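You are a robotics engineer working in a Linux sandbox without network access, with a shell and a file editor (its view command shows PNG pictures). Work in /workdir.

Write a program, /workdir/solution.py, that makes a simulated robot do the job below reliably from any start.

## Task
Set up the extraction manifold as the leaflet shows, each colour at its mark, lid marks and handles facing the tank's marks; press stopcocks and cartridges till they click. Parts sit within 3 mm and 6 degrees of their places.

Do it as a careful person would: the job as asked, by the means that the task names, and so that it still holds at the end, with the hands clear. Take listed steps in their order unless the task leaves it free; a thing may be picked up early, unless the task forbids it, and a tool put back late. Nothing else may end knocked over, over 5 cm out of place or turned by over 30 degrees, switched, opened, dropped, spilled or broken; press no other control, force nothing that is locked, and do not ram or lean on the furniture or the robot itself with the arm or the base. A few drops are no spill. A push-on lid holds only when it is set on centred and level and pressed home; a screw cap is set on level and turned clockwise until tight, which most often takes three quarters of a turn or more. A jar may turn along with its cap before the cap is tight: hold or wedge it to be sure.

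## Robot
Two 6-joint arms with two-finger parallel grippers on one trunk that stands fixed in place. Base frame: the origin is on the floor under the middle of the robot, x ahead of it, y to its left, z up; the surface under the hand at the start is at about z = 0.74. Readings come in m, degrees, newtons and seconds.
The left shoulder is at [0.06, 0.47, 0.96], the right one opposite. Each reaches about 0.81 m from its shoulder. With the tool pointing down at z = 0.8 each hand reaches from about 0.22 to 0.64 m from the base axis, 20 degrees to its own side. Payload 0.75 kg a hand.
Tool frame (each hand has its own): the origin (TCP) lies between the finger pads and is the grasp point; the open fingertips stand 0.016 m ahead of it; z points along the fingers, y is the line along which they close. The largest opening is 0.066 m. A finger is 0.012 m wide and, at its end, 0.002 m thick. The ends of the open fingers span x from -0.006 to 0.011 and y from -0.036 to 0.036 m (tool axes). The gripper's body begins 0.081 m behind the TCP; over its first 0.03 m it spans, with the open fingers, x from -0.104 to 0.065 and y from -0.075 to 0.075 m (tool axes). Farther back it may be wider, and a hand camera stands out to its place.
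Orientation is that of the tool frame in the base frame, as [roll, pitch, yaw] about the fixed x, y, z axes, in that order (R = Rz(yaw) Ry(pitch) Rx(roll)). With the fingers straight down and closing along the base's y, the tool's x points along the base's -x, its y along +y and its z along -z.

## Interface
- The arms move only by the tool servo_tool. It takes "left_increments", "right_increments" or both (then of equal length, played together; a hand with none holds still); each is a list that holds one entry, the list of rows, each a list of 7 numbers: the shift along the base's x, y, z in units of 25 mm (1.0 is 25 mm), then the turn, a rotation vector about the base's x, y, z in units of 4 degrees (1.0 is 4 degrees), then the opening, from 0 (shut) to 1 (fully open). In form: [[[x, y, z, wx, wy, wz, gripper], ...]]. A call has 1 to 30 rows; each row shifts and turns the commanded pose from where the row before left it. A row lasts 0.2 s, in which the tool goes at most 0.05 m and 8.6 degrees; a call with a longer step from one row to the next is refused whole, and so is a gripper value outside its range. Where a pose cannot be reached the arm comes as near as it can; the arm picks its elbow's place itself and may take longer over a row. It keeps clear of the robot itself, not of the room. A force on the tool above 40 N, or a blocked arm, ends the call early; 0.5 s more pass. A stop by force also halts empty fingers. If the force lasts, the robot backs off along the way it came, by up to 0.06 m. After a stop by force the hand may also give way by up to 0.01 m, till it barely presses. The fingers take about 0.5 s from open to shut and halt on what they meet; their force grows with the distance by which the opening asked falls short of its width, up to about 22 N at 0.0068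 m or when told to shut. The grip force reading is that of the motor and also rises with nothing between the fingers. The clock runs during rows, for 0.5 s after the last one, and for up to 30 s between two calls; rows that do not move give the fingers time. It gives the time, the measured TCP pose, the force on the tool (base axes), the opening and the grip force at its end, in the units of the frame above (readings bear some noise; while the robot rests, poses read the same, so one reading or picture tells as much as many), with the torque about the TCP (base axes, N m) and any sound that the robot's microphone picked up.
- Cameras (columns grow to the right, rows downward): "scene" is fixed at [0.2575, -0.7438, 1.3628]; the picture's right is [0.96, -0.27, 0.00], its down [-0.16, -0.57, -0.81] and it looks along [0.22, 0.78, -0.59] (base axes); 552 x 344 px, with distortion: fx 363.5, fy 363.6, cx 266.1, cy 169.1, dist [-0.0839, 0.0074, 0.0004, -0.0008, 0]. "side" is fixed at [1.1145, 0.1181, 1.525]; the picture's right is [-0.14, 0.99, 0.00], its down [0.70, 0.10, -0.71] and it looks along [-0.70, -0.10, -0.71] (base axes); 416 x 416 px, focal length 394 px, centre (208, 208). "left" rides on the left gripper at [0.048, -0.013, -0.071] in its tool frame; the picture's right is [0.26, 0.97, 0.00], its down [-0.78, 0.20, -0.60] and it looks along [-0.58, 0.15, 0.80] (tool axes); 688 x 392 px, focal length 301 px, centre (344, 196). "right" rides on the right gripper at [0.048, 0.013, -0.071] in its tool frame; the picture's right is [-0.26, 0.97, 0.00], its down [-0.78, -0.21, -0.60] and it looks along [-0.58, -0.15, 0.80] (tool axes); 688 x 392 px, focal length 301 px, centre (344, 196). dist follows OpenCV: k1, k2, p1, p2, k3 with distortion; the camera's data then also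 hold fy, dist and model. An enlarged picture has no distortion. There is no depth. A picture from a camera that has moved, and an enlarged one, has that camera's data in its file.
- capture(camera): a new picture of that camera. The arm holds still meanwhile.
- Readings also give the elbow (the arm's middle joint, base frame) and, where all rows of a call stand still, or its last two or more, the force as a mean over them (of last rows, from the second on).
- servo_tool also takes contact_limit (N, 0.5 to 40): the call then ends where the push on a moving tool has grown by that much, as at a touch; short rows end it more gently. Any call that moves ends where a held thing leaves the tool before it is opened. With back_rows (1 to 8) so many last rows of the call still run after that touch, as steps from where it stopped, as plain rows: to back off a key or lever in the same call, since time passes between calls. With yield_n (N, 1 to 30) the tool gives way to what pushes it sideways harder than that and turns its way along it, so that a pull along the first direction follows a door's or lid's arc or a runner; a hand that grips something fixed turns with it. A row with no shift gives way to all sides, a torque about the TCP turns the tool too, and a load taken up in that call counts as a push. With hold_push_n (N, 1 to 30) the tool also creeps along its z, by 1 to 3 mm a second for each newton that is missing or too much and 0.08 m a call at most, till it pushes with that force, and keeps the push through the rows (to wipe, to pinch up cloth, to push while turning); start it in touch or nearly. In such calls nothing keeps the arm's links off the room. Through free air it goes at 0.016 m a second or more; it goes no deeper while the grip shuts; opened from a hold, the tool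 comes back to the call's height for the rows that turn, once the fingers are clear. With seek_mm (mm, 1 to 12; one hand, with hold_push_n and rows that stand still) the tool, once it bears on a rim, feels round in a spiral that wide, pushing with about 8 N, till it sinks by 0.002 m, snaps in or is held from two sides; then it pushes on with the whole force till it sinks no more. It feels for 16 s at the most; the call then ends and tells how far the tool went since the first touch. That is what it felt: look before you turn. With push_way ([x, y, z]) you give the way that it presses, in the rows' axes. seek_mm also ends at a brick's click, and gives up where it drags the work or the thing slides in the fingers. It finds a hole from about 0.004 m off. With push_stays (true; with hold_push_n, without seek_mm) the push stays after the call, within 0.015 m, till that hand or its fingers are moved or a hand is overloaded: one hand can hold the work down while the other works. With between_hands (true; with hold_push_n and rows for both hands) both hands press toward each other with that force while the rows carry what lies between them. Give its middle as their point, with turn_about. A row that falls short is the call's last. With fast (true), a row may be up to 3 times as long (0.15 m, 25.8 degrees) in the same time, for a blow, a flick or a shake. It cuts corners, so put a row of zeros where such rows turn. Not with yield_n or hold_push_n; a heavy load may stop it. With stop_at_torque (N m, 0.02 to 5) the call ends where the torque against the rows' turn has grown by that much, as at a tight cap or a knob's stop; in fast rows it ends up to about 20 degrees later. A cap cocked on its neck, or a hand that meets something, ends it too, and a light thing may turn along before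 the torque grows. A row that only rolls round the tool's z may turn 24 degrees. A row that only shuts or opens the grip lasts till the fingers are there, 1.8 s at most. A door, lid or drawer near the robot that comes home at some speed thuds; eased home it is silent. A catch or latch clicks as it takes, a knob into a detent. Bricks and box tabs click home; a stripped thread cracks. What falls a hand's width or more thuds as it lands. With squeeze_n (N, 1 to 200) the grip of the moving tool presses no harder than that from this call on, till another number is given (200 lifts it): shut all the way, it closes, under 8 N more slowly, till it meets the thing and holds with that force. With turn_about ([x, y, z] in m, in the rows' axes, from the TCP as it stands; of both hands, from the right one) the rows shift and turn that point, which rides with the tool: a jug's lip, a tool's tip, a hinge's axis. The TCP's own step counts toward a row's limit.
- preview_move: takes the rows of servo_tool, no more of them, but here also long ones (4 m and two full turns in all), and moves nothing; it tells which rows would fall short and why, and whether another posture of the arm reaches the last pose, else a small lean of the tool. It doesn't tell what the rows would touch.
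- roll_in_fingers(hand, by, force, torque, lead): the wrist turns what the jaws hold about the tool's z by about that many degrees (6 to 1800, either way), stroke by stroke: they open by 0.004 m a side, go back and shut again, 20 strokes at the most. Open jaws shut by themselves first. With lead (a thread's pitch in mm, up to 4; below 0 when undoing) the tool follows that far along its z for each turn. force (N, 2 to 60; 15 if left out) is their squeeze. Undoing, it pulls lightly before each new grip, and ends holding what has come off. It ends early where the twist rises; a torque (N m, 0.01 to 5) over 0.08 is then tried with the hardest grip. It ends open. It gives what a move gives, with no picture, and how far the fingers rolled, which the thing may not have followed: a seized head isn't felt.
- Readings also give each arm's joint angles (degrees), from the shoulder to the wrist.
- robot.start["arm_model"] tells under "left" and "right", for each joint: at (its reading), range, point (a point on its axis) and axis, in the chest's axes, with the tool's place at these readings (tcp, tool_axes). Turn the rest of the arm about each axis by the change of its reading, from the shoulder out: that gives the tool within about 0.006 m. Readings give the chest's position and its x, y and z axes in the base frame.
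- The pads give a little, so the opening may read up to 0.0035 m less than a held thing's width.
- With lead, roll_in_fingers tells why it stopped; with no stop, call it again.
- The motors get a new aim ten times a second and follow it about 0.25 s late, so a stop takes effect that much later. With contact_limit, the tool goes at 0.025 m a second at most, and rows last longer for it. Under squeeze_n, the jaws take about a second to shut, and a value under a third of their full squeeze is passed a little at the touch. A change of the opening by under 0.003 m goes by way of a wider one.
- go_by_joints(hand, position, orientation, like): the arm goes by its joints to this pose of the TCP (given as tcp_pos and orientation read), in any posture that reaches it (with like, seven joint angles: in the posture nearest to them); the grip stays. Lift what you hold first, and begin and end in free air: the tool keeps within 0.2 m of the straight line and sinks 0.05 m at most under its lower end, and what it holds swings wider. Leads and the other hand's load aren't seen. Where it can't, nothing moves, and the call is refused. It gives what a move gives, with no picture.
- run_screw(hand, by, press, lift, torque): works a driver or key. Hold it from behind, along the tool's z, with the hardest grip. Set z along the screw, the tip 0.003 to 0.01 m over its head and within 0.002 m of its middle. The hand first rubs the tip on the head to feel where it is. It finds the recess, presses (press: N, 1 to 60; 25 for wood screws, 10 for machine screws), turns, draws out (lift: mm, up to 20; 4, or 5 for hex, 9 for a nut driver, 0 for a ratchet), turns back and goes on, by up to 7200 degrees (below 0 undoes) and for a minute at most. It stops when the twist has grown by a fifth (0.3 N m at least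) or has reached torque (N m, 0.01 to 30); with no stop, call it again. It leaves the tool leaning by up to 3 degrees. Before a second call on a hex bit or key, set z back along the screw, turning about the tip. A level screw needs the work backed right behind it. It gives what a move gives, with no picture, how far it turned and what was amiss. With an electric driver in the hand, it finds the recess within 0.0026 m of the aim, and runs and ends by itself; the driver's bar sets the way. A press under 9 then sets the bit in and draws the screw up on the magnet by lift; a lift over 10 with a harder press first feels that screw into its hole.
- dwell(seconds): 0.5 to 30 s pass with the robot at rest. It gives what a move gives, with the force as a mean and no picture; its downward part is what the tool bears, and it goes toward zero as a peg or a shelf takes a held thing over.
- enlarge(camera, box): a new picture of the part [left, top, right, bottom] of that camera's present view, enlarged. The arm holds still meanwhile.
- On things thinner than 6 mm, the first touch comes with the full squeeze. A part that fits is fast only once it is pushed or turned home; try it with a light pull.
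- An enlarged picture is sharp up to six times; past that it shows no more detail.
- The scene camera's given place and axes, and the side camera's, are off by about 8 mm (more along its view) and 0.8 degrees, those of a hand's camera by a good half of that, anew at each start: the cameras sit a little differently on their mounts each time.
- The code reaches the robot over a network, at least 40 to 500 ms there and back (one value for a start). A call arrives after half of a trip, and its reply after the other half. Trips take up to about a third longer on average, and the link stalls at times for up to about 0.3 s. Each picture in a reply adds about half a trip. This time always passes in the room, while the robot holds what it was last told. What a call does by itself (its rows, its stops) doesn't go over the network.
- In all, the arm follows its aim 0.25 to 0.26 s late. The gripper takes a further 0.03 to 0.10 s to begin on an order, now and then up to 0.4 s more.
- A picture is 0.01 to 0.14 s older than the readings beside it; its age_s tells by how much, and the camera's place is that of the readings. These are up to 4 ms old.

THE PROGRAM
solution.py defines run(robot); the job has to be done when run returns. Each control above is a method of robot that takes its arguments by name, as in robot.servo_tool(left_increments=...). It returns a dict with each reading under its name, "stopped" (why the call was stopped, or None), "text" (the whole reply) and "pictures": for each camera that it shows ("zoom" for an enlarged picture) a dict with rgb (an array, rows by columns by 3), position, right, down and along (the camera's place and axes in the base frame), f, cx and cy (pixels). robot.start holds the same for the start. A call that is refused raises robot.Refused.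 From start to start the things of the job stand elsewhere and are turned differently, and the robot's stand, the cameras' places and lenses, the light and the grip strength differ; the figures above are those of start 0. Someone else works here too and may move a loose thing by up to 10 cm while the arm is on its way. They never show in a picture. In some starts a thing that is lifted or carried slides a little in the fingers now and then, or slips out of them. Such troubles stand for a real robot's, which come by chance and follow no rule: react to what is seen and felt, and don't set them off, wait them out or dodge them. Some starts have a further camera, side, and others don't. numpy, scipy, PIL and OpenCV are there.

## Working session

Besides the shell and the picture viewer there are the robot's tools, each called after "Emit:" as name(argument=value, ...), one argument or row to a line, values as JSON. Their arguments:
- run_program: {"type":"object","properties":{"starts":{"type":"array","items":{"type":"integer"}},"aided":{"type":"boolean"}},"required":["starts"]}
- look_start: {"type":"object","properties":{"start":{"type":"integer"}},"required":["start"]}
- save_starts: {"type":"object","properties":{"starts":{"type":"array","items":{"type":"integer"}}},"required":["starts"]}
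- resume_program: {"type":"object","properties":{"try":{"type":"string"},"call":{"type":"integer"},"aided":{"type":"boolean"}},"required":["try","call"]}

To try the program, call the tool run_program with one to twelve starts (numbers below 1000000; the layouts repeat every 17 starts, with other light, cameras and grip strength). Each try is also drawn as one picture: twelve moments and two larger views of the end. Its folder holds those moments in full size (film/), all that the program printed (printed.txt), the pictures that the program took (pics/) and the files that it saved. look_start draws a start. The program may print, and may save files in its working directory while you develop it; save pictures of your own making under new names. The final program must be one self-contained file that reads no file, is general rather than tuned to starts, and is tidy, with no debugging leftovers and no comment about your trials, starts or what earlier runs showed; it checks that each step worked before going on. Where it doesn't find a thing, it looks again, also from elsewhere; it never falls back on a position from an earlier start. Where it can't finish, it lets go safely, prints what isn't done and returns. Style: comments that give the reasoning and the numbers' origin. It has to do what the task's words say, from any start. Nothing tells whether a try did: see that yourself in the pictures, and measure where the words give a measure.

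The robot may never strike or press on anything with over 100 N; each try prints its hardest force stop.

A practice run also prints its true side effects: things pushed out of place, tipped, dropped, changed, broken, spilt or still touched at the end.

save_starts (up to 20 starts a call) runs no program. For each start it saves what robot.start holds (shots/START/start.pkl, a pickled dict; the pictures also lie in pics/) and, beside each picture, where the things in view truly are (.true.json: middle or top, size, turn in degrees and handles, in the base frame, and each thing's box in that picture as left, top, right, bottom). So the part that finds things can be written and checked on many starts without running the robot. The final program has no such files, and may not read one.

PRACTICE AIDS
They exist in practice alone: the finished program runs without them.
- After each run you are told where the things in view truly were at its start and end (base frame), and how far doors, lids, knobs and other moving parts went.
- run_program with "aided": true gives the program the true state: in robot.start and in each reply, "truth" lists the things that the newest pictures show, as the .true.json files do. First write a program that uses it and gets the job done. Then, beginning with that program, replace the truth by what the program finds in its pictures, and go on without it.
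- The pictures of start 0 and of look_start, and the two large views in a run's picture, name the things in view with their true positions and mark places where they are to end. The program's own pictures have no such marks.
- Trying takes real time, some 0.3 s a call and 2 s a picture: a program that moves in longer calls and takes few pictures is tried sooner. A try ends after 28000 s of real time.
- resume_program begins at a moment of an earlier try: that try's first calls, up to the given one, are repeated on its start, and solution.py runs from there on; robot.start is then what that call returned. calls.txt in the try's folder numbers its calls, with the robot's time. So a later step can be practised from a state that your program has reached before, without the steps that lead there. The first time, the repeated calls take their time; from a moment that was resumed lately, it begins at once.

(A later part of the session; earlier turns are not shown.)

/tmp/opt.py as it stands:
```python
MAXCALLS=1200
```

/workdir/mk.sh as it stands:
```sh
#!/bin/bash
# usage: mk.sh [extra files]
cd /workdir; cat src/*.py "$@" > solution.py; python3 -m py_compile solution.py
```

```bash
cd /workdir; cat src/k_steps.py src/l_fit.py src/m_job.py
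```

```text
# ------------------------------------------------------------------------------------------
# Taking, passing on and letting go.
# ------------------------------------------------------------------------------------------

EMPTY = 4 * MM  # shut fingers that read less than this hold none of the parts


def held_prior(arm):
    """How well a held part's pose is known: the pads centre it, but it may slide and swing between them."""
    frame = np.kron(np.eye(2), arm.hand[:3, :3])
    return frame @ np.diag(np.r_[np.array([3, 1, 3]) * MM, np.array([4, 10, 4]) * DEG] ** -2.0) @ frame.T


class Handler:
    def __init__(self, cell, finder):
        self.cell, self.finder = cell, finder

    def sight(self, arm, part):
        """A close look at the part; tells whether it was about as thought."""
        before = part.pose @ shift(*part.shape.middle)
        if not (self.sight_held if self.cell.holder(part) else self.sight_lying)(arm, part):
            raise Trouble(f"the {part.name} is not where it was thought to be")
        distance, angle = apart(before, part.pose @ shift(*part.shape.middle))
        return distance < 9 * MM and angle < 10 * DEG

    def sight_lying(self, arm, part):
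        cell = self.cell
        view = cell.view(arm, part.corners, 15 * MM)
        fit = cell.fit(view, part, 15 * MM)
        if part.light and (fit.merit < 0.72 or fit.colour_evidence < 0):
            other = self.finder.try_rests(view, part, view.project(carry(part.pose, part.tint))[0], part.corners[:, 2].min())
            fit = other if other.merit > SPOTTED and other.evidence > fit.evidence + 5 else fit
        if fit.sound:
            cell.place(part, fit.pose)
        else:
            cell.lose(part)
        return fit.sound

    def sight_held(self, arm, part):
        """See, with either arm's camera, how the part sits in the fingers."""
        cell, holder = self.cell, self.cell.holder(part)
        if holder.gap < EMPTY:
            raise Trouble(f"the {part.name} has slipped out")
        view = cell.view(arm, part.corners, 15 * MM)
        reach, prior = (8 * MM, held_prior(arm)) if arm is holder else (15 * MM, belief(6, 6, 6, 6))
        cell.reconsider([view], part, reach, prior)
        fit = cell.fit(view, part, reach, prior)
        if fit.sound:
            cell.place(part, fit.pose)
        return fit.sound

    def close_on(self, arm, part, grasp):
        """Grip the part; does not, and says so, if a close look shows that the grasp needs planning anew."""
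        try:
            return self.reach_for(arm, part, grasp)
        except Trouble:
            if not part.lost:
                part.grasps, part.far_grasps = part.grasps.shunning(grasp), part.far_grasps.shunning(grasp)
            raise

    def reach_for(self, arm, part, grasp):
        pose, width = grasp.poses[0], grasp.widths[0]
        arm.opening = part.opening(width)
        self.cell.go(arm, arm.joints_for(part.pose @ pose @ shift(z=-APPROACH)))
        covered = self.cell.lid.seated and part in self.cell.manifold()
        if not self.sight(arm, self.cell.lid if covered else part):
            return False
        target, hand = part.pose @ pose, Hand.at(arm.opening)
        # In a tight spot, the room is shared out between the part and what stands beside it.
        fingers = carry(target, hand.points[hand.points[:, 2] > -APPROACH])
        room = Cell.room(fingers, 0, self.cell.obstacles([part]), bench=False, most=part.spare)
        arm.opening = min(arm.opening, width + max(part.spare + room, 7 * MM))
        arm.settle(target @ shift(z=-15 * MM - width / 4), 1.5 * MM, loose=target[:3, 2])
        arm.glide(target, 8 * MM)
        self.take_hold(arm, part, target, width)
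        return True

    @staticmethod
    def take_hold(arm, part, target, width):
        arm.settle(target, 1.2 * MM, tries=3)
        arm.grip(0)
        if arm.gap < max(EMPTY, width / 2):
            part.plugged = False
            raise Trouble(f"the fingers missed the {part.name}")
        off_centre = (inverse(arm.hand) @ target)[1, 3]
        arm.load, arm.in_hand = part, shift(y=-off_centre) @ inverse(arm.hand) @ part.pose

    def pick(self, arm, part, grasp):
        other = self.cell.other(arm)
        self.cell.park(other)
        self.finder.scan(other)
        if part.lost or not self.close_on(arm, part, grasp):
            return False
        if part.lift and not part.plugged:
            part.handled = True
            arm.glide(shift(z=part.lift) @ arm.hand)
        return True

    def hand_over(self, part, plan):
        cell, giver, taker = self.cell, plan.arm, self.cell.other(plan.arm)
        offer = giver.joints_for(plan.site @ plan.grasp.poses[0])
        if cell.room_along(giver, offer[None])[0] < 0.9 * ROOMY:
            cell.park(taker)
        cell.go(giver, offer)
        if not self.close_on(taker, part, plan.next_grasp):
            return False
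        self.let_go(giver)
        self.withdraw(giver)
        cell.park(giver)
        return True

    def lay_down(self, arm, site):
        part, hand = arm.load, site @ inverse(arm.in_hand)
        self.cell.park(self.cell.other(arm))
        self.cell.go(arm, arm.joints_for(shift(z=part.lift) @ hand))
        arm.settle(shift(z=12 * MM) @ hand, 2 * MM)
        arm.glide(hand, 6 * MM, free=False)
        self.let_go(arm)
        self.withdraw(arm)
        self.sight(arm, part)

    def slide_tank(self, plan):
        """Drag the tank to the plan's site. The soft arm trails, so it is aimed beyond by what is still missing.
        Its waist alone is too soft to start the tank, so that is kept sliding to and fro along the arm."""
        cell, arm, tank = self.cell, plan.arm, self.cell.tank
        if not self.pick(arm, tank, plan.grasp):
            return
        arm.load, goal, beyond = None, plan.site @ inverse(arm.in_hand), np.zeros(6)
        sways = np.outer([1, 1, -1, -1] * 2 + [0], 6 * MM * unit((goal - arm.linkage.base)[:3, 3] * [1, 1, 0]))
        for _ in range(6):
            arm.glide(nudged(goal, beyond), 6 * MM, free=False)
            arm.send(shift(*sways.T) @ arm.aim)
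            missing = step_between(arm.hand, goal)
            beyond += missing * [0.7, 0.7, 0.7, 0, 0, 0.35]
            if np.linalg.norm(missing[:2]) < 3 * MM or np.isnan(arm.linkage.posture(nudged(goal, beyond))).any():
                break
        arm.glide(arm.hand, free=False)
        arm.grip(WIDE_OPEN)
        cell.place(tank, arm.hand @ arm.in_hand)
        cell.place(tank, tank.resting()[0])
        self.withdraw(arm)
        self.sight(arm, cell.lid if cell.lid.seated else tank)

    def let_go(self, arm):
        """Open wider than for taking where there is room, as the soft arm sways when it sets off."""
        part, arm.load = arm.load, None
        if part.plugged:
            part.pose = part.home
        obstacles = self.cell.obstacles([part], self.cell.other(arm))
        for extra in (13, 9, 5, 1):
            opening = part.opening(arm.gap + extra * MM)
            if Cell.room(carry(arm.hand, Hand.at(opening).points), Hand.at(opening).radii, obstacles) > EASY_ROOM:
                break
        arm.grip(opening)

    def withdraw(self, arm):
        """Back out by the roomiest of the straight ways between backward and upward."""
        ways = []
        for share, length in itertools.product(np.linspace(0, 1, 5), (APPROACH, APPROACH / 2)):
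            way = unit(share * UP - (1 - share) * arm.hand[:3, 2] + 1e-3)
            with contextlib.suppress(Trouble):
                path = arm.straight_path(shift(*way * length) @ arm.hand, 9 * MM)
                room = self.cell.room_along(arm, path)
                ways.append((3 * room.min() + room.mean() + 0.1 * length, path))
        if ways:
            arm.follow(max(ways, key=lambda way: way[0])[1])

    def get_clear(self):
        """After trouble: note what has been lost from the fingers, and back both hands into the open."""
        cell = self.cell
        for arm in sorted(cell.arms, key=lambda arm: bool(arm.load)):
            arm.grip(0 if arm.load else min(arm.gap + 10 * MM * (arm.opening == 0), WIDE_OPEN))
            if arm.load and arm.load.plugged:
                self.let_go(arm)
            if arm.load and arm.gap < EMPTY:
                cell.lose(arm.load)
                arm.load.pose, arm.load = None, None
                arm.grip(10 * MM)
            for _ in range(3):
                if cell.room_along(arm, arm.joints[None])[0] < ROOMY / 2:
                    self.withdraw(arm)


# ------------------------------------------------------------------------------------------
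# Measuring with both hands' cameras where a part is from its seat. Each picture shows the part
# and what it goes into, so the errors of the arms' readings drop out.
# ------------------------------------------------------------------------------------------

class Gauge:
    def __init__(self, cell, arm, part, seat):
        self.cell, self.arm, self.watcher, self.part, self.seat = cell, arm, cell.other(arm), part, seat
        self.guides = [part.base] + [part.stopcock] * (part.stopcock not in (None, part))

    def at(self, height):
        return self.part.base.pose @ shift(z=height) @ self.seat

    def offsets(self):
        """How far each point of the part's foot is from its place when seated."""
        return carry(self.part.pose, self.part.foot) - carry(self.at(0), self.part.foot)

    def height(self):
        return self.offsets()[:, 2].max()

    def spin(self):
        return step_between(self.at(0), self.part.pose)[5]

    def priors(self):
        """Unknown are the steps, about the part's foot, of the part, of the manifold and of the watcher's camera."""
        return [held_prior(self.arm) if self.arm.load is self.part else belief(4, 6, 4, 8),
                belief(10, 2, 0.3, 3), belief(4, 2, 0.3, 0.6)]

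    def pooled(self, fits):
        """The normal equations for the unknown steps from fits, each given with its view and thing."""
        information, pull = block_diag(*self.priors()), np.zeros(18)
        for view, thing, fit in fits:
            shares = [thing is self.part, thing is not self.part, -(view.arm is self.watcher)]
            rates = np.kron(shares, step_rates(self.part.pose[:3, 3], fit.pose[:3, 3]))
            step, trust = fit.verdict(0.15 * MM)
            information += rates.T @ trust @ rates
            pull += rates.T @ trust @ (step_between(thing.pose, fit.pose) + step)
        return information, pull

    def measure(self, reach=6 * MM):
        """Look, and correct the poses of the part and the manifold; tells whether the part was seen."""
        cell, part, priors = self.cell, self.part, self.priors()
        zone = np.r_[part.corners, carry(part.base.pose, part.surroundings)]
        views = [cell.view(looker, zone, reach + 6 * MM) for looker in (self.arm, self.watcher)]
        if not part.plugged and (reach > 8 * MM or not part.light):
            cell.reconsider(views, part, reach, belief(6, 6, 6, 6))
        unknown, thought = (part, cell.tank, views[1]), (part.pose, cell.tank.resting()[0], views[1].pose)
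        for slack, loose in ((reach, belief(6, 4, 4, 8)), (2 * MM, belief(2, 2, 2, 4)), (0, belief(0.5, 0.5, 1, 2))):
            fits = []
            for view, thing in itertools.product(views, [part] + self.guides):
                watched = view.arm is self.watcher
                prior = loose + (belief(99, 99, 0.6, 3) if thing is not part else priors[0] * (not watched))
                fit = cell.fit(view, thing, slack * (1 + 0.5 * watched), prior)
                fits += [(view, thing, fit)] * bool(fit.sound)
            information, pull = self.pooled(fits)
            foot = shift(*part.pose[:3, 3])
            pull += np.concatenate([prior @ step_between(foot, first @ inverse(now.pose) @ foot)
                                    for prior, first, now in zip(priors, thought, unknown)])
            poses = [nudged(foot, step) @ inverse(foot) @ now.pose
                     for step, now in zip(np.linalg.solve(information, pull).reshape(3, 6), unknown)]
            cell.place(cell.tank, poses[1])
            cell.place(part, poses[0], alone=True)
            views[1].pose = poses[2]
        seen = [thing for _, thing, _ in fits]
        if not any(guide in seen for guide in self.guides):
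            cell.lose(part.base)
            raise Trouble(f"the {part.base.name} is not where it was")
        return part in seen

    def foreseen(self, arm):
        """The fits that a picture from where the arm stands should give."""
        view, fits = self.cell.view_of(arm, arm.wide), []
        for thing in [self.part] + self.guides:
            outline = Outline(self.cell.screen(view, thing), thing.shape, thing.pose)
            rates = 4 * outline.rates(thing.pose[:3, 3])  # enlarged, edges are good to a quarter of a pixel
            fits.append((view, thing, Fit(thing.pose, outline, np.ones(len(rates)), rates.T @ rates)))
        return fits

    def ranked(self, vantages):
        """The watcher's joint angles, best first: little error to expect, and many plain edges about the seat."""
        own, part, choices = self.foreseen(self.arm), self.part, []
        foot = part.pose[:3, 3]
        across = np.vstack([np.kron([1, -1, 0], step_rates(foot, point)[:2]) for point in carry(part.pose, part.foot)])
        for joints, cost in vantages:
            with self.watcher.supposing(joints):
                fits = self.foreseen(self.watcher)
            information, _ = self.pooled([entry for entry in own + fits if entry[2].count > 20])
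            cost += 3 * np.log(np.trace(across @ np.linalg.solve(information, across.T)))
            for outline in (fit.outline for _, _, fit in fits):
                near = np.linalg.norm(outline.points - foot, axis=1) < part.shape.half[0] + 35 * MM
                cost -= 2 * np.log(3 + np.sum(near * np.where(outline.either_way, 0.4, 1)))
            choices.append((cost, joints))
        return [joints for _, joints in sorted(choices, key=lambda choice: choice[0])]


# ------------------------------------------------------------------------------------------
# Setting a part into its seat. The holes leave about a millimetre, and the arm lands no better
# than that. A part that lands on a rim is lifted and set down again: rubbing it in would drag
# the tank along.
# ------------------------------------------------------------------------------------------

# Where to aim, in the base's frame, after each miss: a measurement may be a millimetre or two off.
NUDGES = 1.4 * MM * np.array([(0, 0), (0, 1), (0, -1), (0, 0), (1, 0), (-1, 0),
                              (0, 0), (1, 1), (-1, -1), (0, 0), (-1, 1), (1, -1)])


class Fitter(Gauge):
    def __init__(self, handler, planner, arm):
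        seat = planner.seat_for(arm, arm.load)[0]
        self.handler, self.planner, self.drop = handler, planner, seat[2, 3] - arm.load.seat[2, 3]
        super().__init__(handler.cell, arm, arm.load, shift(z=-self.drop) @ seat)

    def hand_at(self, height):
        return self.at(height) @ inverse(self.arm.in_hand)

    def approach(self):
        """The watcher makes sure of the base; then the part is brought over it."""
        cell, arm, part = self.cell, self.arm, self.part
        self.watcher.opening = WIDE_OPEN
        cell.park(self.watcher)
        self.handler.finder.scan(self.watcher)
        if part.base.lost:
            raise Trouble("the tank is not where it was")
        part.offered = True
        cell.go(arm, arm.joints_for(self.hand_at(part.hover)))
        self.post_watcher()
        if arm.gap < EMPTY or not self.measure(15 * MM) or np.isinf(part.seating(inverse(arm.in_hand))):
            raise Trouble(f"the {part.name} has slipped in the fingers")

    def post_watcher(self):
        cell, arm, part = self.cell, self.arm, self.part
        hands = np.array([self.hand_at(height) for height in (part.catches[0] + 3 * MM, part.hover, self.drop)])
        self.watcher.opening = WIDE_OPEN
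        with arm.supposing(arm.joints_for(hands[0])):
            vantages = self.ranked(itertools.islice(self.planner.vantages(self.watcher, part), 120))
        for joints in vantages[:20]:
            with self.watcher.supposing(joints):
                room = cell.room(carry(hands, Hand.at(arm.gap).points), 7 * MM, cell.obstacles(cell.known(), self.watcher))
            with contextlib.suppress(Trouble):
                if room.min() > ROOMY / 2:
                    return cell.go(self.watcher, joints)

    def poise(self, height, tolerance, aside=(0, 0)):
        points = carry(self.arm.in_hand, np.r_[self.part.foot, 40 * MM * np.eye(3)])
        self.arm.settle(shift(*aside) @ self.hand_at(height), tolerance, points, UP, tries=6)

    def enter(self, catch, first):
        """Bring the part's edge past the rim that it meets at this height."""
        arm, part = self.arm, self.part
        depth, downhill = max(catch - 7 * MM, self.drop - 1 * MM), np.zeros(2)
        for peck, nudge in enumerate(NUDGES):
            aside = downhill + part.base.pose[:2, :2] @ nudge
            if peck or first:
                if not nudge.any():
                    self.poise(catch + 4 * MM, 1.5 * MM)
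                    self.measure()
                self.poise(catch + 3 * MM, 0.9 * MM, aside)
            arm.glide(shift(*aside) @ self.hand_at(depth), 5 * MM, free=False)
            if not part.light:
                # A long part swings in the fingers, so the hand does not feel it catch; its caught end stays high.
                self.measure()
                downhill = np.clip(downhill + part.pose[:2, 2] * 0.4 * MM / DEG, -3 * MM, 3 * MM)
            if self.height() < (catch + depth) / 2 or arm.gap < EMPTY:
                return
        raise Trouble(f"the {part.name} does not go in")

    def insert(self):
        """Put the part in and let go; tells whether it was felt to go in."""
        self.approach()
        for catch in self.part.catches[self.part.catches > self.drop + 3 * MM]:
            self.enter(catch, catch == self.part.catches[0])
        self.arm.glide(self.hand_at(self.drop - 1 * MM), 5 * MM, free=False)
        felt = self.arm.gap > EMPTY
        self.handler.let_go(self.arm)
        return felt and self.part.light

    def fit_in(self):
        part = self.part
        felt = self.insert()
        self.cell.place(part, part.home, alone=True)
        self.handler.withdraw(self.arm)
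        if not self.measure(8 * MM) and not felt:
            self.cell.lose(part)
            raise Trouble(f"the {part.name} is not in its place")
        self.check()
        play = np.zeros(2) if part.light else np.clip(self.offsets().mean(0)[:2], -2 * MM, 2 * MM)
        # The rack's holes are counted from the tank's first mark, whichever way round it went in.
        part.pose, part.seated = shift(*play) @ part.base.pose @ part.seat @ turn(2, self.spin()), True

    def check(self):
        """Once past its rims, a part has less play than the 3 mm allowed."""
        if self.height() > min(0.6 * self.part.catches.min(), 8 * MM) or np.abs(self.offsets()[:, :2]).max() > 8 * MM:
            raise Trouble(f"the {self.part.name} does not sit right")


class Plugger(Fitter):
    """For stopcocks and cartridges. A pull or side push of 1.5 N undoes a stopcock's click, and then it may turn."""

    def __init__(self, handler, planner, arm):
        super().__init__(handler, planner, arm)
        self.missing = self.cell.missing_clicks  # clicks that other parts lack are not this one's concern

    @property
    def clicked(self):
        return self.cell.missing_clicks <= self.missing

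    def press(self):
        """Press harder and harder till it clicks: a stopcock does by 7 N, a cartridge by 11 N."""
        cell, arm, part = self.cell, self.arm, self.part
        touching, tip = arm.joints, part.pose[:3, 3]
        for force in (2, 4, 7, 11, 16):
            arm.bear_down(force, tip, touching)
            if cell.missing_clicks < 0 and (part is part.stopcock or force >= 11):
                break
        if part.plugged:  # then it has clicked by now, though a sound between two calls goes unheard
            arm.clicks += cell.missing_clicks - min(cell.missing_clicks, self.missing)
        arm.clicks += min(cell.missing_clicks + 1, 0)
        if force > 2:  # the hand would spring down as it opens
            arm.bear_down(2.5, tip, arm.joints)

    def line_up(self, nudge):
        part, height = self.part, self.part.catches[0] + 5 * MM
        self.poise(height + 2 * MM, 2 * MM)
        self.measure()
        self.poise(height, 1.6 * MM)
        for _ in range(3):
            aside = np.r_[part.base.pose[:2, :2] @ nudge, 0]
            self.arm.ease_onto(self.arm.in_hand[:3, 3], self.at(height)[:3, 3] + aside)
            if self.arm.gap < EMPTY or not self.measure(4 * MM):
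                raise Trouble(f"the {part.name} has slipped in the fingers")
            if np.linalg.norm((self.offsets().mean(0) - aside)[:2]) < 0.9 * MM:
                break

    def sight_stopcock(self):
        """See how the stopcock's handle stands and, after a pop, whether the stopcock is still in its socket."""
        stopcock = self.part.stopcock
        gauge = Gauge(self.cell, self.arm, stopcock, stopcock.seat)
        seen = gauge.measure()
        if self.cell.missing_clicks > 0 and not self.part.plugged and not (seen and gauge.height() < PLUG * MM):
            stopcock.plugged, stopcock.seated, stopcock.lost = False, False, not seen
            raise Trouble(f"the {stopcock.name} has come out")
        stopcock.pose = stopcock.home

    def plug(self):
        cell, part = self.cell, self.part
        for nudge in NUDGES[:7]:
            self.line_up(nudge)
            if cell.missing_clicks > 0 and part.stopcock.seated:
                self.sight_stopcock()
            self.missing = cell.missing_clicks - 1
            self.arm.lower(self.height() + 1 * MM)
            self.press()
            if (self.measure() or self.clicked) and self.height() < (4.5 if self.clicked else 2.5) * MM:
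                part.plugged, self.missing = True, min(self.missing, cell.missing_clicks)
                return
            self.guides = self.guides[:1]  # the stopcock might come up with the cartridge
        raise Trouble(f"the {part.name} does not go in")

    def insert(self):
        arm, part = self.arm, self.part
        if part.plugged:
            self.post_watcher()
            self.press()
        else:
            self.approach()
            self.plug()
        for corrections in range(6):
            grasp, width = inverse(part.base.pose) @ self.hand_at(0), arm.gap
            self.handler.let_go(arm)
            self.sight_stopcock()
            # A cartridge spins freely in its stopcock, so only the stopcock itself can be turned right. Of the
            # 6 degrees allowed, some are kept for the error of the measurement and for what the cartridge does.
            askew = part.spin * (part is part.stopcock)
            if self.clicked and abs(askew) < (2.5 + 0.2 * corrections) * DEG or corrections == 5:
                return True
            self.handler.take_hold(arm, part, part.base.pose @ grasp, width)
            arm.glide(self.at(-1 * MM) @ turn(2, -askew) @ inverse(self.at(0)) @ arm.hand, free=False)
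            self.press()

    def check(self):
        if not self.clicked:
            self.part.plugged = self.height() < PLUG * MM
            raise Trouble(f"the {self.part.name} has popped")


# ------------------------------------------------------------------------------------------
# The job.
# ------------------------------------------------------------------------------------------

class Job:
    def __init__(self, robot):
        self.cell = cell = Cell(robot)
        self.finder, self.planner = Finder(cell), Planner(cell)
        self.handler = Handler(cell, self.finder)
        self.steps = [[cell.rack], cell.tubes, [cell.lid], cell.stopcocks, cell.cartridges]  # as on the leaflet
        self.slides = []  # the poses from which the tank has been slid

    def advance(self, part):
        """Take the part one move nearer to its seat."""
        cell, handler = self.cell, self.handler
        plan = self.planner.plan(part)
        if not plan < Plan():
            self.make_way(part)
        elif plan.arm.load is not part:
            handler.pick(plan.arm, part, plan.grasp)
        elif plan.next_grasp:
            handler.hand_over(part, plan)
        elif plan.site is not None:
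            handler.lay_down(plan.arm, plan.site)
        else:
            (Plugger if part.stopcock else Fitter)(handler, self.planner, plan.arm).fit_in()
        if cell.holder(part) and not part.plugged:
            handler.sight_held(cell.holder(part), part)

    def make_way(self, part):
        cell, plan = self.cell, Plan()
        loose = not (part.plugged or cell.holder(part))
        if loose and len(self.slides) < 4:
            plan = self.planner.making_way(part, (self.slides + [cell.tank.pose])[0])
        if not plan < Plan():
            part.lost = loose  # it may lie otherwise than it seemed to
            raise Trouble(f"there is no way to take the {part.name} to its place")
        self.slides.append(cell.tank.pose)
        self.handler.slide_tank(plan)

    def put_aside(self, part):
        plan = self.planner.stopover(part)
        if not plan < Plan():
            raise Trouble(f"there is no room to lay the {part.name} down")
        self.handler.lay_down(plan.arm, plan.site)

    def install(self, part):
        """Take the part to its seat; one that is plugged already is gripped, pressed and turned right again."""
        part.seated, troubles = False, 0
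        for _ in range(16):
            try:
                self.finder.search([part, part.base])
                if part.lost or part.base.lost or part not in self.due():
                    break
                self.advance(part)
            except Trouble as trouble:
                print(f"{part.name}: {trouble}")
                troubles += 1
                self.recover(part, give_up=troubles % 3 == 0)
            if part.seated or troubles >= (4 if part.plugged else 6):
                break
        if not part.seated:
            self.recover(part, give_up=True)
            part.seated = part.plugged

    def recover(self, part, give_up):
        for _ in range(3):
            with contextlib.suppress(Trouble):
                self.handler.get_clear()
                holder = self.cell.holder(part)
                if holder:
                    seen = any(self.handler.sight_held(arm, part) for arm in (holder, self.cell.other(holder)))
                    if give_up or not seen:
                        self.put_aside(part)
                return

    def due(self):
        """The parts still missing from the first step that is not done."""
        return next(filter(None, ([part for part in step if not part.seated] for step in self.steps)), [])

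    def assemble(self):
        cell, tries = self.cell, collections.Counter()
        self.finder.survey()
        unsure = list(cell.cartridges)
        while self.due() or (unsure and cell.missing_clicks > 0):
            # A pop does not tell where it came from: then the cartridges are pressed again, one after the other.
            part = min(self.due(), key=tries.__getitem__) if self.due() else unsure.pop()
            if tries[part] == 3:
                return
            tries[part] += 1
            self.install(part)
            if part.seated and part.stopcock and abs(part.stopcock.spin) > 4.5 * DEG:
                self.install(part.stopcock)

    def stand_back(self):
        for arm in self.cell.arms * 2:
            with contextlib.suppress(Trouble):
                if arm.load:
                    self.recover(arm.load, give_up=True)
                self.cell.park(arm)


def run(robot):
    job = Job(robot)
    try:
        job.assemble()
    except (Trouble, robot.Refused) as trouble:
        print(f"Stopped: {trouble}")
    job.stand_back()
    undone = [f"the {part.name} is not in its place" for step in job.steps for part in step if not part.seated]
    undone += ["a stopcock or cartridge has not clicked"] * (job.cell.missing_clicks > 0)
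    undone += [f"the {part.name}'s handle is askew" for part in job.cell.stopcocks
               if part.seated and abs(part.spin) > 6 * DEG]
    print("Not done: " + "; ".join(undone) if undone else "The manifold is set up.")
```

```bash
cd /workdir; cat dev/dbg.py; echo ------; cat dev/aid3.py; cat lg.sh; cat tr.py pr.py
```

```text
# ---- development wrapper: logging only ----
import sys, os, pickle, time, traceback, re
cv2.setNumThreads(1)
np.set_printoptions(precision=1, suppress=True, linewidth=200)
U6 = np.array([MM] * 3 + [DEG] * 3)
START = int(os.getcwd().split('start')[-1].split('_')[0]) if '_start' in os.getcwd() else 0
DBG = dict(t=0, n=0, truth={}, calls=0, pics=0, cell=None)
LOG = open('log.txt', 'w') if '_start' in os.getcwd() else None
def _gs(g):
    G = g.poses[0]; return f"({G[0,3]*1e3:.0f},z{G[2,3]*1e3:.0f} l{angle_between(G[:3,2],-UP)/DEG:.0f}{'^' if G[2,0]>.01 else ''})"
Plan.__repr__ = lambda p: f"{p.cost:.1f}" + (p.arm.side[0].upper() + _gs(p.grasp) + (_gs(p.next_grasp) if p.next_grasp else '') if p.arm else '')
def note(*a):
    print(f"{DBG['t']:.0f}s c{DBG['calls']}", *[f'{x:.1f}' if isinstance(x, float) else re.sub(r'\[ +', '[', re.sub(' +', ' ', str(x))) for x in a], file=LOG, flush=True)
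def _key(n):
    w = n.split(); return ' '.join(w[-2:]) if 'board' in n else (w[0] + ' ' + w[-1] if w[0] in COLOURS.values() else w[-1])
def true_of(thing, fresh=False):
    t = DBG['truth'].get(thing.name)
    if t is None or (fresh and t['call'] != DBG['lastpic']): return None
    return shift(*t['centre']) @ turn(2, t['yaw'] * DEG) @ turn(0, t.get('tilt', 0) * DEG) @ shift(*-thing.shape.middle)
class Spy:
    def __init__(s, r):
        s.r = r; s.start = r.start; s.Refused = r.Refused; s.take(r.start, True)
    def take(s, r, pic):
        DBG['t'] = r.get('time', DBG['t'])
        if pic:
            DBG['lastpic'] = DBG['calls']
            for t in r.get('truth', []): DBG['truth'][_key(t['name'])] = dict(t, call=DBG['calls'])
    def __getattr__(s, n):
        def f(**k):
            r = getattr(s.r, n)(**k); DBG['calls'] += 1; DBG['pics'] += bool(r.get('pictures')); s.take(r, bool(r.get('pictures')))
            odd = [l for l in r['text'].split('\n') if not re.match(r'(time|left|right|chest|stops so|stopped in)', l)] if not r.get('pictures') else []
            if odd or r['stopped']: note('TEXT', odd, r['stopped'])
            return r
        return f
def overlay(view, items, text):
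    im = np.clip(view.image, 0, 255).astype(np.uint8)[:, :, ::-1].copy()
    if not hasattr(view, 'n'): DBG['n'] += 1; view.n = DBG['n']; view.drawn = {}; view.fits = []
    shape, pose, col = items[0]; view.drawn[shape] = Outline(view, shape, pose).pixels, text
    for (px, _), col in zip(view.drawn.values(), [(255, 0, 255), (255, 255, 0), (0, 128, 255)] * 9):
        for u in px: cv2.circle(im, tuple((u * 8).astype(int)), 10, col, -1, cv2.LINE_AA, 3)
    for c, w in (((0, 0, 0), 3), ((0, 255, 255), 1)): cv2.putText(im, f"{view.n} " + ', '.join(t for _, t in view.drawn.values()), (3, im.shape[0] - 6), 0, .7, c, w)
    cv2.imwrite(f"v{view.n:03d}.jpg", im)
    return f"v{view.n}"
def versus(thing, pose):
    T = true_of(thing)
    if T is None: return ''
    t = DBG['truth'][thing.name]
    return f"err {(carry(pose, thing.shape.middle) - t['centre']) / MM} tilt {angle_between(pose[:3, 2], UP) / DEG:.1f}/{t.get('tilt', 0)} yaw {heading(pose[:3, 0]) / DEG:.1f}/{t['yaw']}"
def keep(cell, view, thing, **more):
    view.fits.append(dict(pose=view.pose, name=thing.name, before=thing.pose, things={t.name: t.pose for t in cell.known() if not t.lost}, **more))
    pickle.dump(dict(rgb=cv2.imencode('.png', view.rgb)[1] if len(view.fits) == 1 else view.png, f=view.focal, c=view.centre + .5, gains=view.gains, side=view.arm.side, fits=view.fits,
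                     hands=[(x.gap, x.hand) for x in (view.arm, cell.other(view.arm))], truth=dict(DBG['truth']), **view.fits[-1]), open(f"v{view.n:03d}.pkl", 'wb'))
    if len(view.fits) == 1: view.png = pickle.load(open(f"v{view.n:03d}.pkl", 'rb'))['rgb']
_fit = Cell.fit
def fit_(self, view, thing, *a, **k):
    f = _fit(self, view, thing, *a, **k)
    if {sys._getframe(i).f_code.co_name for i in (1, 2)} & {'calibrate_on', 'scan', 'fits_at', 'spot_at_seat'}: return f
    n = overlay(view, [(thing.shape, f.pose, (255, 0, 255))], f'{thing.name} {f.merit:.2f}')
    note(n, view.arm.side[0], thing.name, f'm{f.merit:.2f} n{f.count}', step_between(thing.pose, f.pose) / U6, versus(thing, f.pose))
    keep(self, view, thing, fit=f.pose, args=a, kw=k)
    return f
if LOG: Cell.fit = fit_
_rests = Finder.try_rests
def rests_(self, view, part, pixel, ground):
    f = _rests(view, part, pixel, ground)
    if f.merit > .3:
        n = overlay(view, [(part.shape, f.pose, (255, 0, 255))], f'{part.name} {f.merit:.2f}'); keep(self.cell, view, part, fit=f.pose, pixel=pixel, ground=ground)
        note(n, 'rests', part.name, f'm{f.merit:.2f} n{f.count}', versus(part, f.pose))
    return f
if LOG: Finder.try_rests = rests_
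_place = Cell.place
def place_(self, thing, pose, **k):
    if thing.lost: note('FOUND', thing.name, versus(thing, pose))
    _place(self, thing, pose, **k)
if LOG: Cell.place = place_
_cal = Finder.calibrate_on
def cal_(self, shots):
    pickle.dump(dict(shots=[(a.side, q, p) for a, q, p in shots], arms={a.side: (a.linkage.lens, a.gains, a.joints) for a in self.cell.arms}, truth=dict(DBG['truth'])), open('shots.pkl', 'wb'))
    t = time.process_time(); _cal(self, shots); note('calibrated', time.process_time() - t, [a.linkage.errors[:6] / DEG for a in self.cell.arms])
if LOG: Finder.calibrate_on = cal_
_settle = Arm.settle
def settle(self, hand, *a, **k):
    c = DBG['calls']; r = _settle(self, hand, *a, **k); note('settle', self.side, DBG['calls'] - c, step_between(hand, self.hand) / U6); return r
Arm.settle = settle
_grip = Arm.grip
def grip(self, o, *a, **k):
    h = self.hand; _grip(self, o, *a, **k); note('grip', self.side, o / MM, self.gap / MM, step_between(h, self.hand)[:3] / MM)
Arm.grip = grip

def truly(part):
    P, B = true_of(part), true_of(part.base)
    if P is None or B is None: return ''
    if B[:3, 0] @ part.base.pose[:3, 0] < 0: B = B @ turn(2, np.pi)
    return f"truly {(carry(inverse(B @ part.seat), carry(P, part.shape.middle)) - part.shape.middle) / MM} tilt {DBG['truth'][part.name].get('tilt')} yaw {wrapped(heading(P[:3, 0]) - heading(B[:3, 0])) / DEG:.0f}"
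_send = Arm.send
MOV = open('moves.pkl', 'wb') if LOG else None
_read = Arm.read
def read(self, r):
    _read(self, r); self.wrench = np.r_[r[self.side + "_wrist_force"], r[self.side + '_wrist_torque']]; self.squeeze = r[self.side + '_grasp_force']
Arm.read = read
def send(self, aims, **k):
    q0, a0 = self.joints, self.aim
    try: _send(self, aims, **k)
    finally: pickle.dump(dict(call=DBG['calls'], side=self.side, q0=q0, q=self.joints, a0=a0, aims=np.array(aims), w=self.wrench, load=self.load and self.load.name, gap=self.gap, sq=self.squeeze), MOV); MOV.flush()
Arm.send = send
------
def _wrap(cls, name, before=None, after=None):
    f = getattr(cls, name)
    def g(self, *a, **k):
        if before: note(*before(self, *a))
        t = time.process_time(); r = f(self, *a, **k)
        if after: note(*after(self, r, *a), *([f'cpu {time.process_time() - t:.0f}'] if time.process_time() - t > 2 else []))
        return r
    setattr(cls, name, g)
def _off(s): o = s.offsets() / MM; return f"off {o.mean(0)} zmax {o[:, 2].max():.1f} ang {step_between(s.at(0), s.part.pose)[3:] / DEG}"
_wrap(Planner, 'plan', after=lambda s, r, p: ('PLAN', p.name, r, '' if r.site is None else r.site[:3, 3] / MM))
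_wrap(Gauge, 'ranked', after=lambda s, r, *a: ('vantage', len(r)))
_wrap(Gauge, 'measure', after=lambda s, r, *a: ('MEASURE' if isinstance(s, Fitter) else 'TAP', r, _off(s), truly(s.part)))
_wrap(Plugger, 'press', before=lambda s: ('touch', _off(s)), after=lambda s, r: ('pressed', s.cell.missing_clicks, _off(s)))
_wrap(Arm, 'ease_onto', before=lambda s, p, t: ('ease', (carry(s.hand, p) - t) / MM), after=lambda s, r, p, t: ('eased', (carry(s.hand, p) - t) / MM))
_wrap(Fitter, 'enter', after=lambda s, r, c, *a: ('ENTERED', c / MM, _off(s)))
_wrap(Arm, 'bear_down', before=lambda s, f, *p: ('bear', f))
_wrap(Job, 'install', after=lambda s, r, p: ('RESULT', p.name, p.seated, truly(p)))
_wrap(Job, 'recover', before=lambda s, *a: ('TROUBLE', sys.exc_info()[1]))
_wrap(Cell, 'lose', before=lambda s, t: ('LOSE', t.name, sys._getframe(2).f_code.co_name))
_rc = Cell.reconsider
def rc_(self, views, part, *a):
    p = part.pose; _rc(self, views, part, *a)
    if part.pose is not p: note('RECONSIDERED', part.name, step_between(p, part.pose) / U6)
Cell.reconsider = rc_
_wrap(Planner, 'making_way', after=lambda s, r, p, o: ('PLAN slide', r, '' if r.site is None else step_between(o, r.site) / U6))
_wrap(Handler, 'slide_tank', after=lambda s, r, p: ('SLID miss', step_between(p.site, s.cell.tank.pose) / U6))
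_install = Job.install
def install_(self, part):
    c = self.cell
    pickle.dump(dict(arms=[(a.linkage.errors, a.linkage.lens, a.gains, a.aim, a.opening, a.clicks, a.mount, a.wide) for a in c.arms], things=[(t.pose, t.lost, t.seated, t.plugged) for t in c.large + c.small], bench=c.bench, truth=DBG['truth'], calls=DBG['calls']), open(f"state_{DBG['calls']}.pkl", 'wb'))
    note('INSTALL', part.name)
    if part.name == os.environ.get('STOP', globals().get('STOP')) or DBG['calls'] > globals().get('MAXCALLS', 2500): raise SystemExit
    _install(self, part)
Job.install = install_
_survey = Finder.survey
def survey_(self):
    c = self.cell
    if not globals().get('STATE'):
        _survey(self)
        for t in c.large + c.small: note('SURVEY', t.name, 'LOST' if t.lost else versus(t, t.pose))
        return
    d = pickle.load(open(STATE, 'rb')); DBG['truth'] = d['truth']; DBG['calls'] = d['calls']
    for a, (e, *rest) in zip(c.arms, d['arms']): a.linkage.set_errors(e); a.linkage.lens, a.gains, a.aim, a.opening, a.clicks, a.mount, a.wide = rest
    for t, s in zip(c.large + c.small, d['things']): t.pose, t.lost, t.seated, t.plugged = s
    c.bench = d['bench']
Finder.survey = survey_
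def run(robot):
    global print
    _print = __import__("builtins").print
    def print(*a, **k): _print(*a, **k) if k or sys._getframe(1).f_code.co_name == 'run' else None
    if globals().get('STATE') and 'left_joint angles' not in robot.start: robot.start.update({k: v for k, v in robot.dwell(seconds=0.5).items() if k != 'pictures'})
    robot = Spy(robot); t0 = time.time(); job = Job(robot); cell = job.cell
    try: job.assemble(); job.stand_back()
    except SystemExit: pass
    except Exception: note(traceback.format_exc()); print(traceback.format_exc()[-400:])
    if DBG['truth']:
        for cam in robot.start.get('pictures', ()):
            if cam in ('scene', 'side'): robot.capture(camera=cam)
        for p in [cell.rack, cell.lid] + cell.small: note('END', p.name, truly(p))
    print('seated', sum(t.seated for t in cell.known()), 'missing', cell.missing_clicks, DBG['calls'], DBG['pics'], round(time.time() - t0), round(time.process_time()), __import__("resource").getrusage(0).ru_maxrss // 1024)
#!/bin/bash
# lg.sh run from to [v]  : log lines between call numbers
awk -v a=$2 -v b=$3 -v v=${4:-0} '{c=substr($2,2)+0; if(c>=a&&c<=b&&(v||$3!~/^v[0-9]/)) {$1=""; print}}' /workdir/runs/$1/log.txt | sed 's/ yaw [-0-9./]*//; s/ zmax [-0-9.]*//' | cut -c2-150
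import sys,glob,re,collections
for d in sorted(glob.glob(f'/workdir/runs/{sys.argv[1]}_start*'),key=lambda d:int(d.split('start')[1])):
    if len(sys.argv)>2 and d.split('start')[1] not in sys.argv[2:]: continue
    out=[]; cur=None
    for l in open(d+'/log.txt'):
        w=l.split()
        if len(w)<3: continue
        if w[2]=='INSTALL': c0=int(w[1][1:]); cur=''.join(x[0] for x in w[3:]) if len(w)>4 else w[3]; T=collections.Counter()
        if w[2]=='TROUBLE' and cur: T[re.sub(r'the |red |yellow |green |blue |thought to be|is ','',' '.join(w[3:]))[:34]]+=1
        if w[2]=='TEXT' and cur and ('pop' in l or 'thud' in l): T['POP' if 'pop' in l else 'THUD']+=1
        if w[2]=='RESULT': out.append(f"{cur}{'' if 'True' in l else '!'} {int(w[1][1:])-c0}"+(f"@{c0}"+str(dict(T)).replace("'",'') if T else ''))
        if 'Traceback' in l: out.append('CRASH')
    print(d.split('start')[1],'|',', '.join(out))
import sys,glob,re
for d in sorted(glob.glob(f'/workdir/runs/{sys.argv[1]}_start*'),key=lambda d:int(d.split('start')[1])):
    if len(sys.argv)>2 and d.split('start')[1] not in sys.argv[2:]: continue
    cur=None
    for l in open(d+'/log.txt'):
        w=l.split()
        if len(w)<3: continue
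        if w[2]=='INSTALL': cur=''.join(x[0] for x in w[3:]) if w[-1] in('stopcock','cartridge') else None; o=[]; on=False; last=''
        if not cur: continue
        if w[2]=='vantage': on=True
        if not on: continue
        if w[2]=='MEASURE': last=l
        if w[2]=='eased': o.append('e')
        if w[2]=='touch':
            m=re.search(r'off \[(\S+) (\S+).*?truly \[(\S+) +(\S+)',last); o.append('['+('%.1f,%.1f/%.0f,%.0f'%tuple(map(float,m.groups())) if m else '')+']'); last=''
        if w[2]=='bear': o.append(w[3])
        if w[2]=='grip': o.append('O' if float(w[4])>0 else 'G')
        if w[2]=='TAP': o.append('T%.0f'%float(re.search(r'ang \[\S+ +\S+ +([-0-9.]+)',l).group(1))+('/'+w[-1] if w[-2]=='yaw' else ''))
        if w[2]=='TEXT': o.append(','.join(re.findall('snap|pop|thud|left the tool|force',l)).upper())
        if w[2]=='RESULT': print(d.split('start')[1],cur,' '.join(o)[:330])
```

```bash
cd /workdir; sed -i "s/{'calibrate_on', 'scan', 'fits_at', 'spot_at_seat'}/{'calibrate_on', 'scan', 'fits_at', 'spot_at_seat', 'plausible'}/" dev/dbg.py; echo "MAXCALLS=1300" > /tmp/opt.py; ./mk.sh dev/dbg.py dev/aid3.py /tmp/opt.py; df -h /workdir | tail -1; du -sh runs
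```

```text
/dev/vda        252G  9.4G   72G  12% /
8.0G	runs
```

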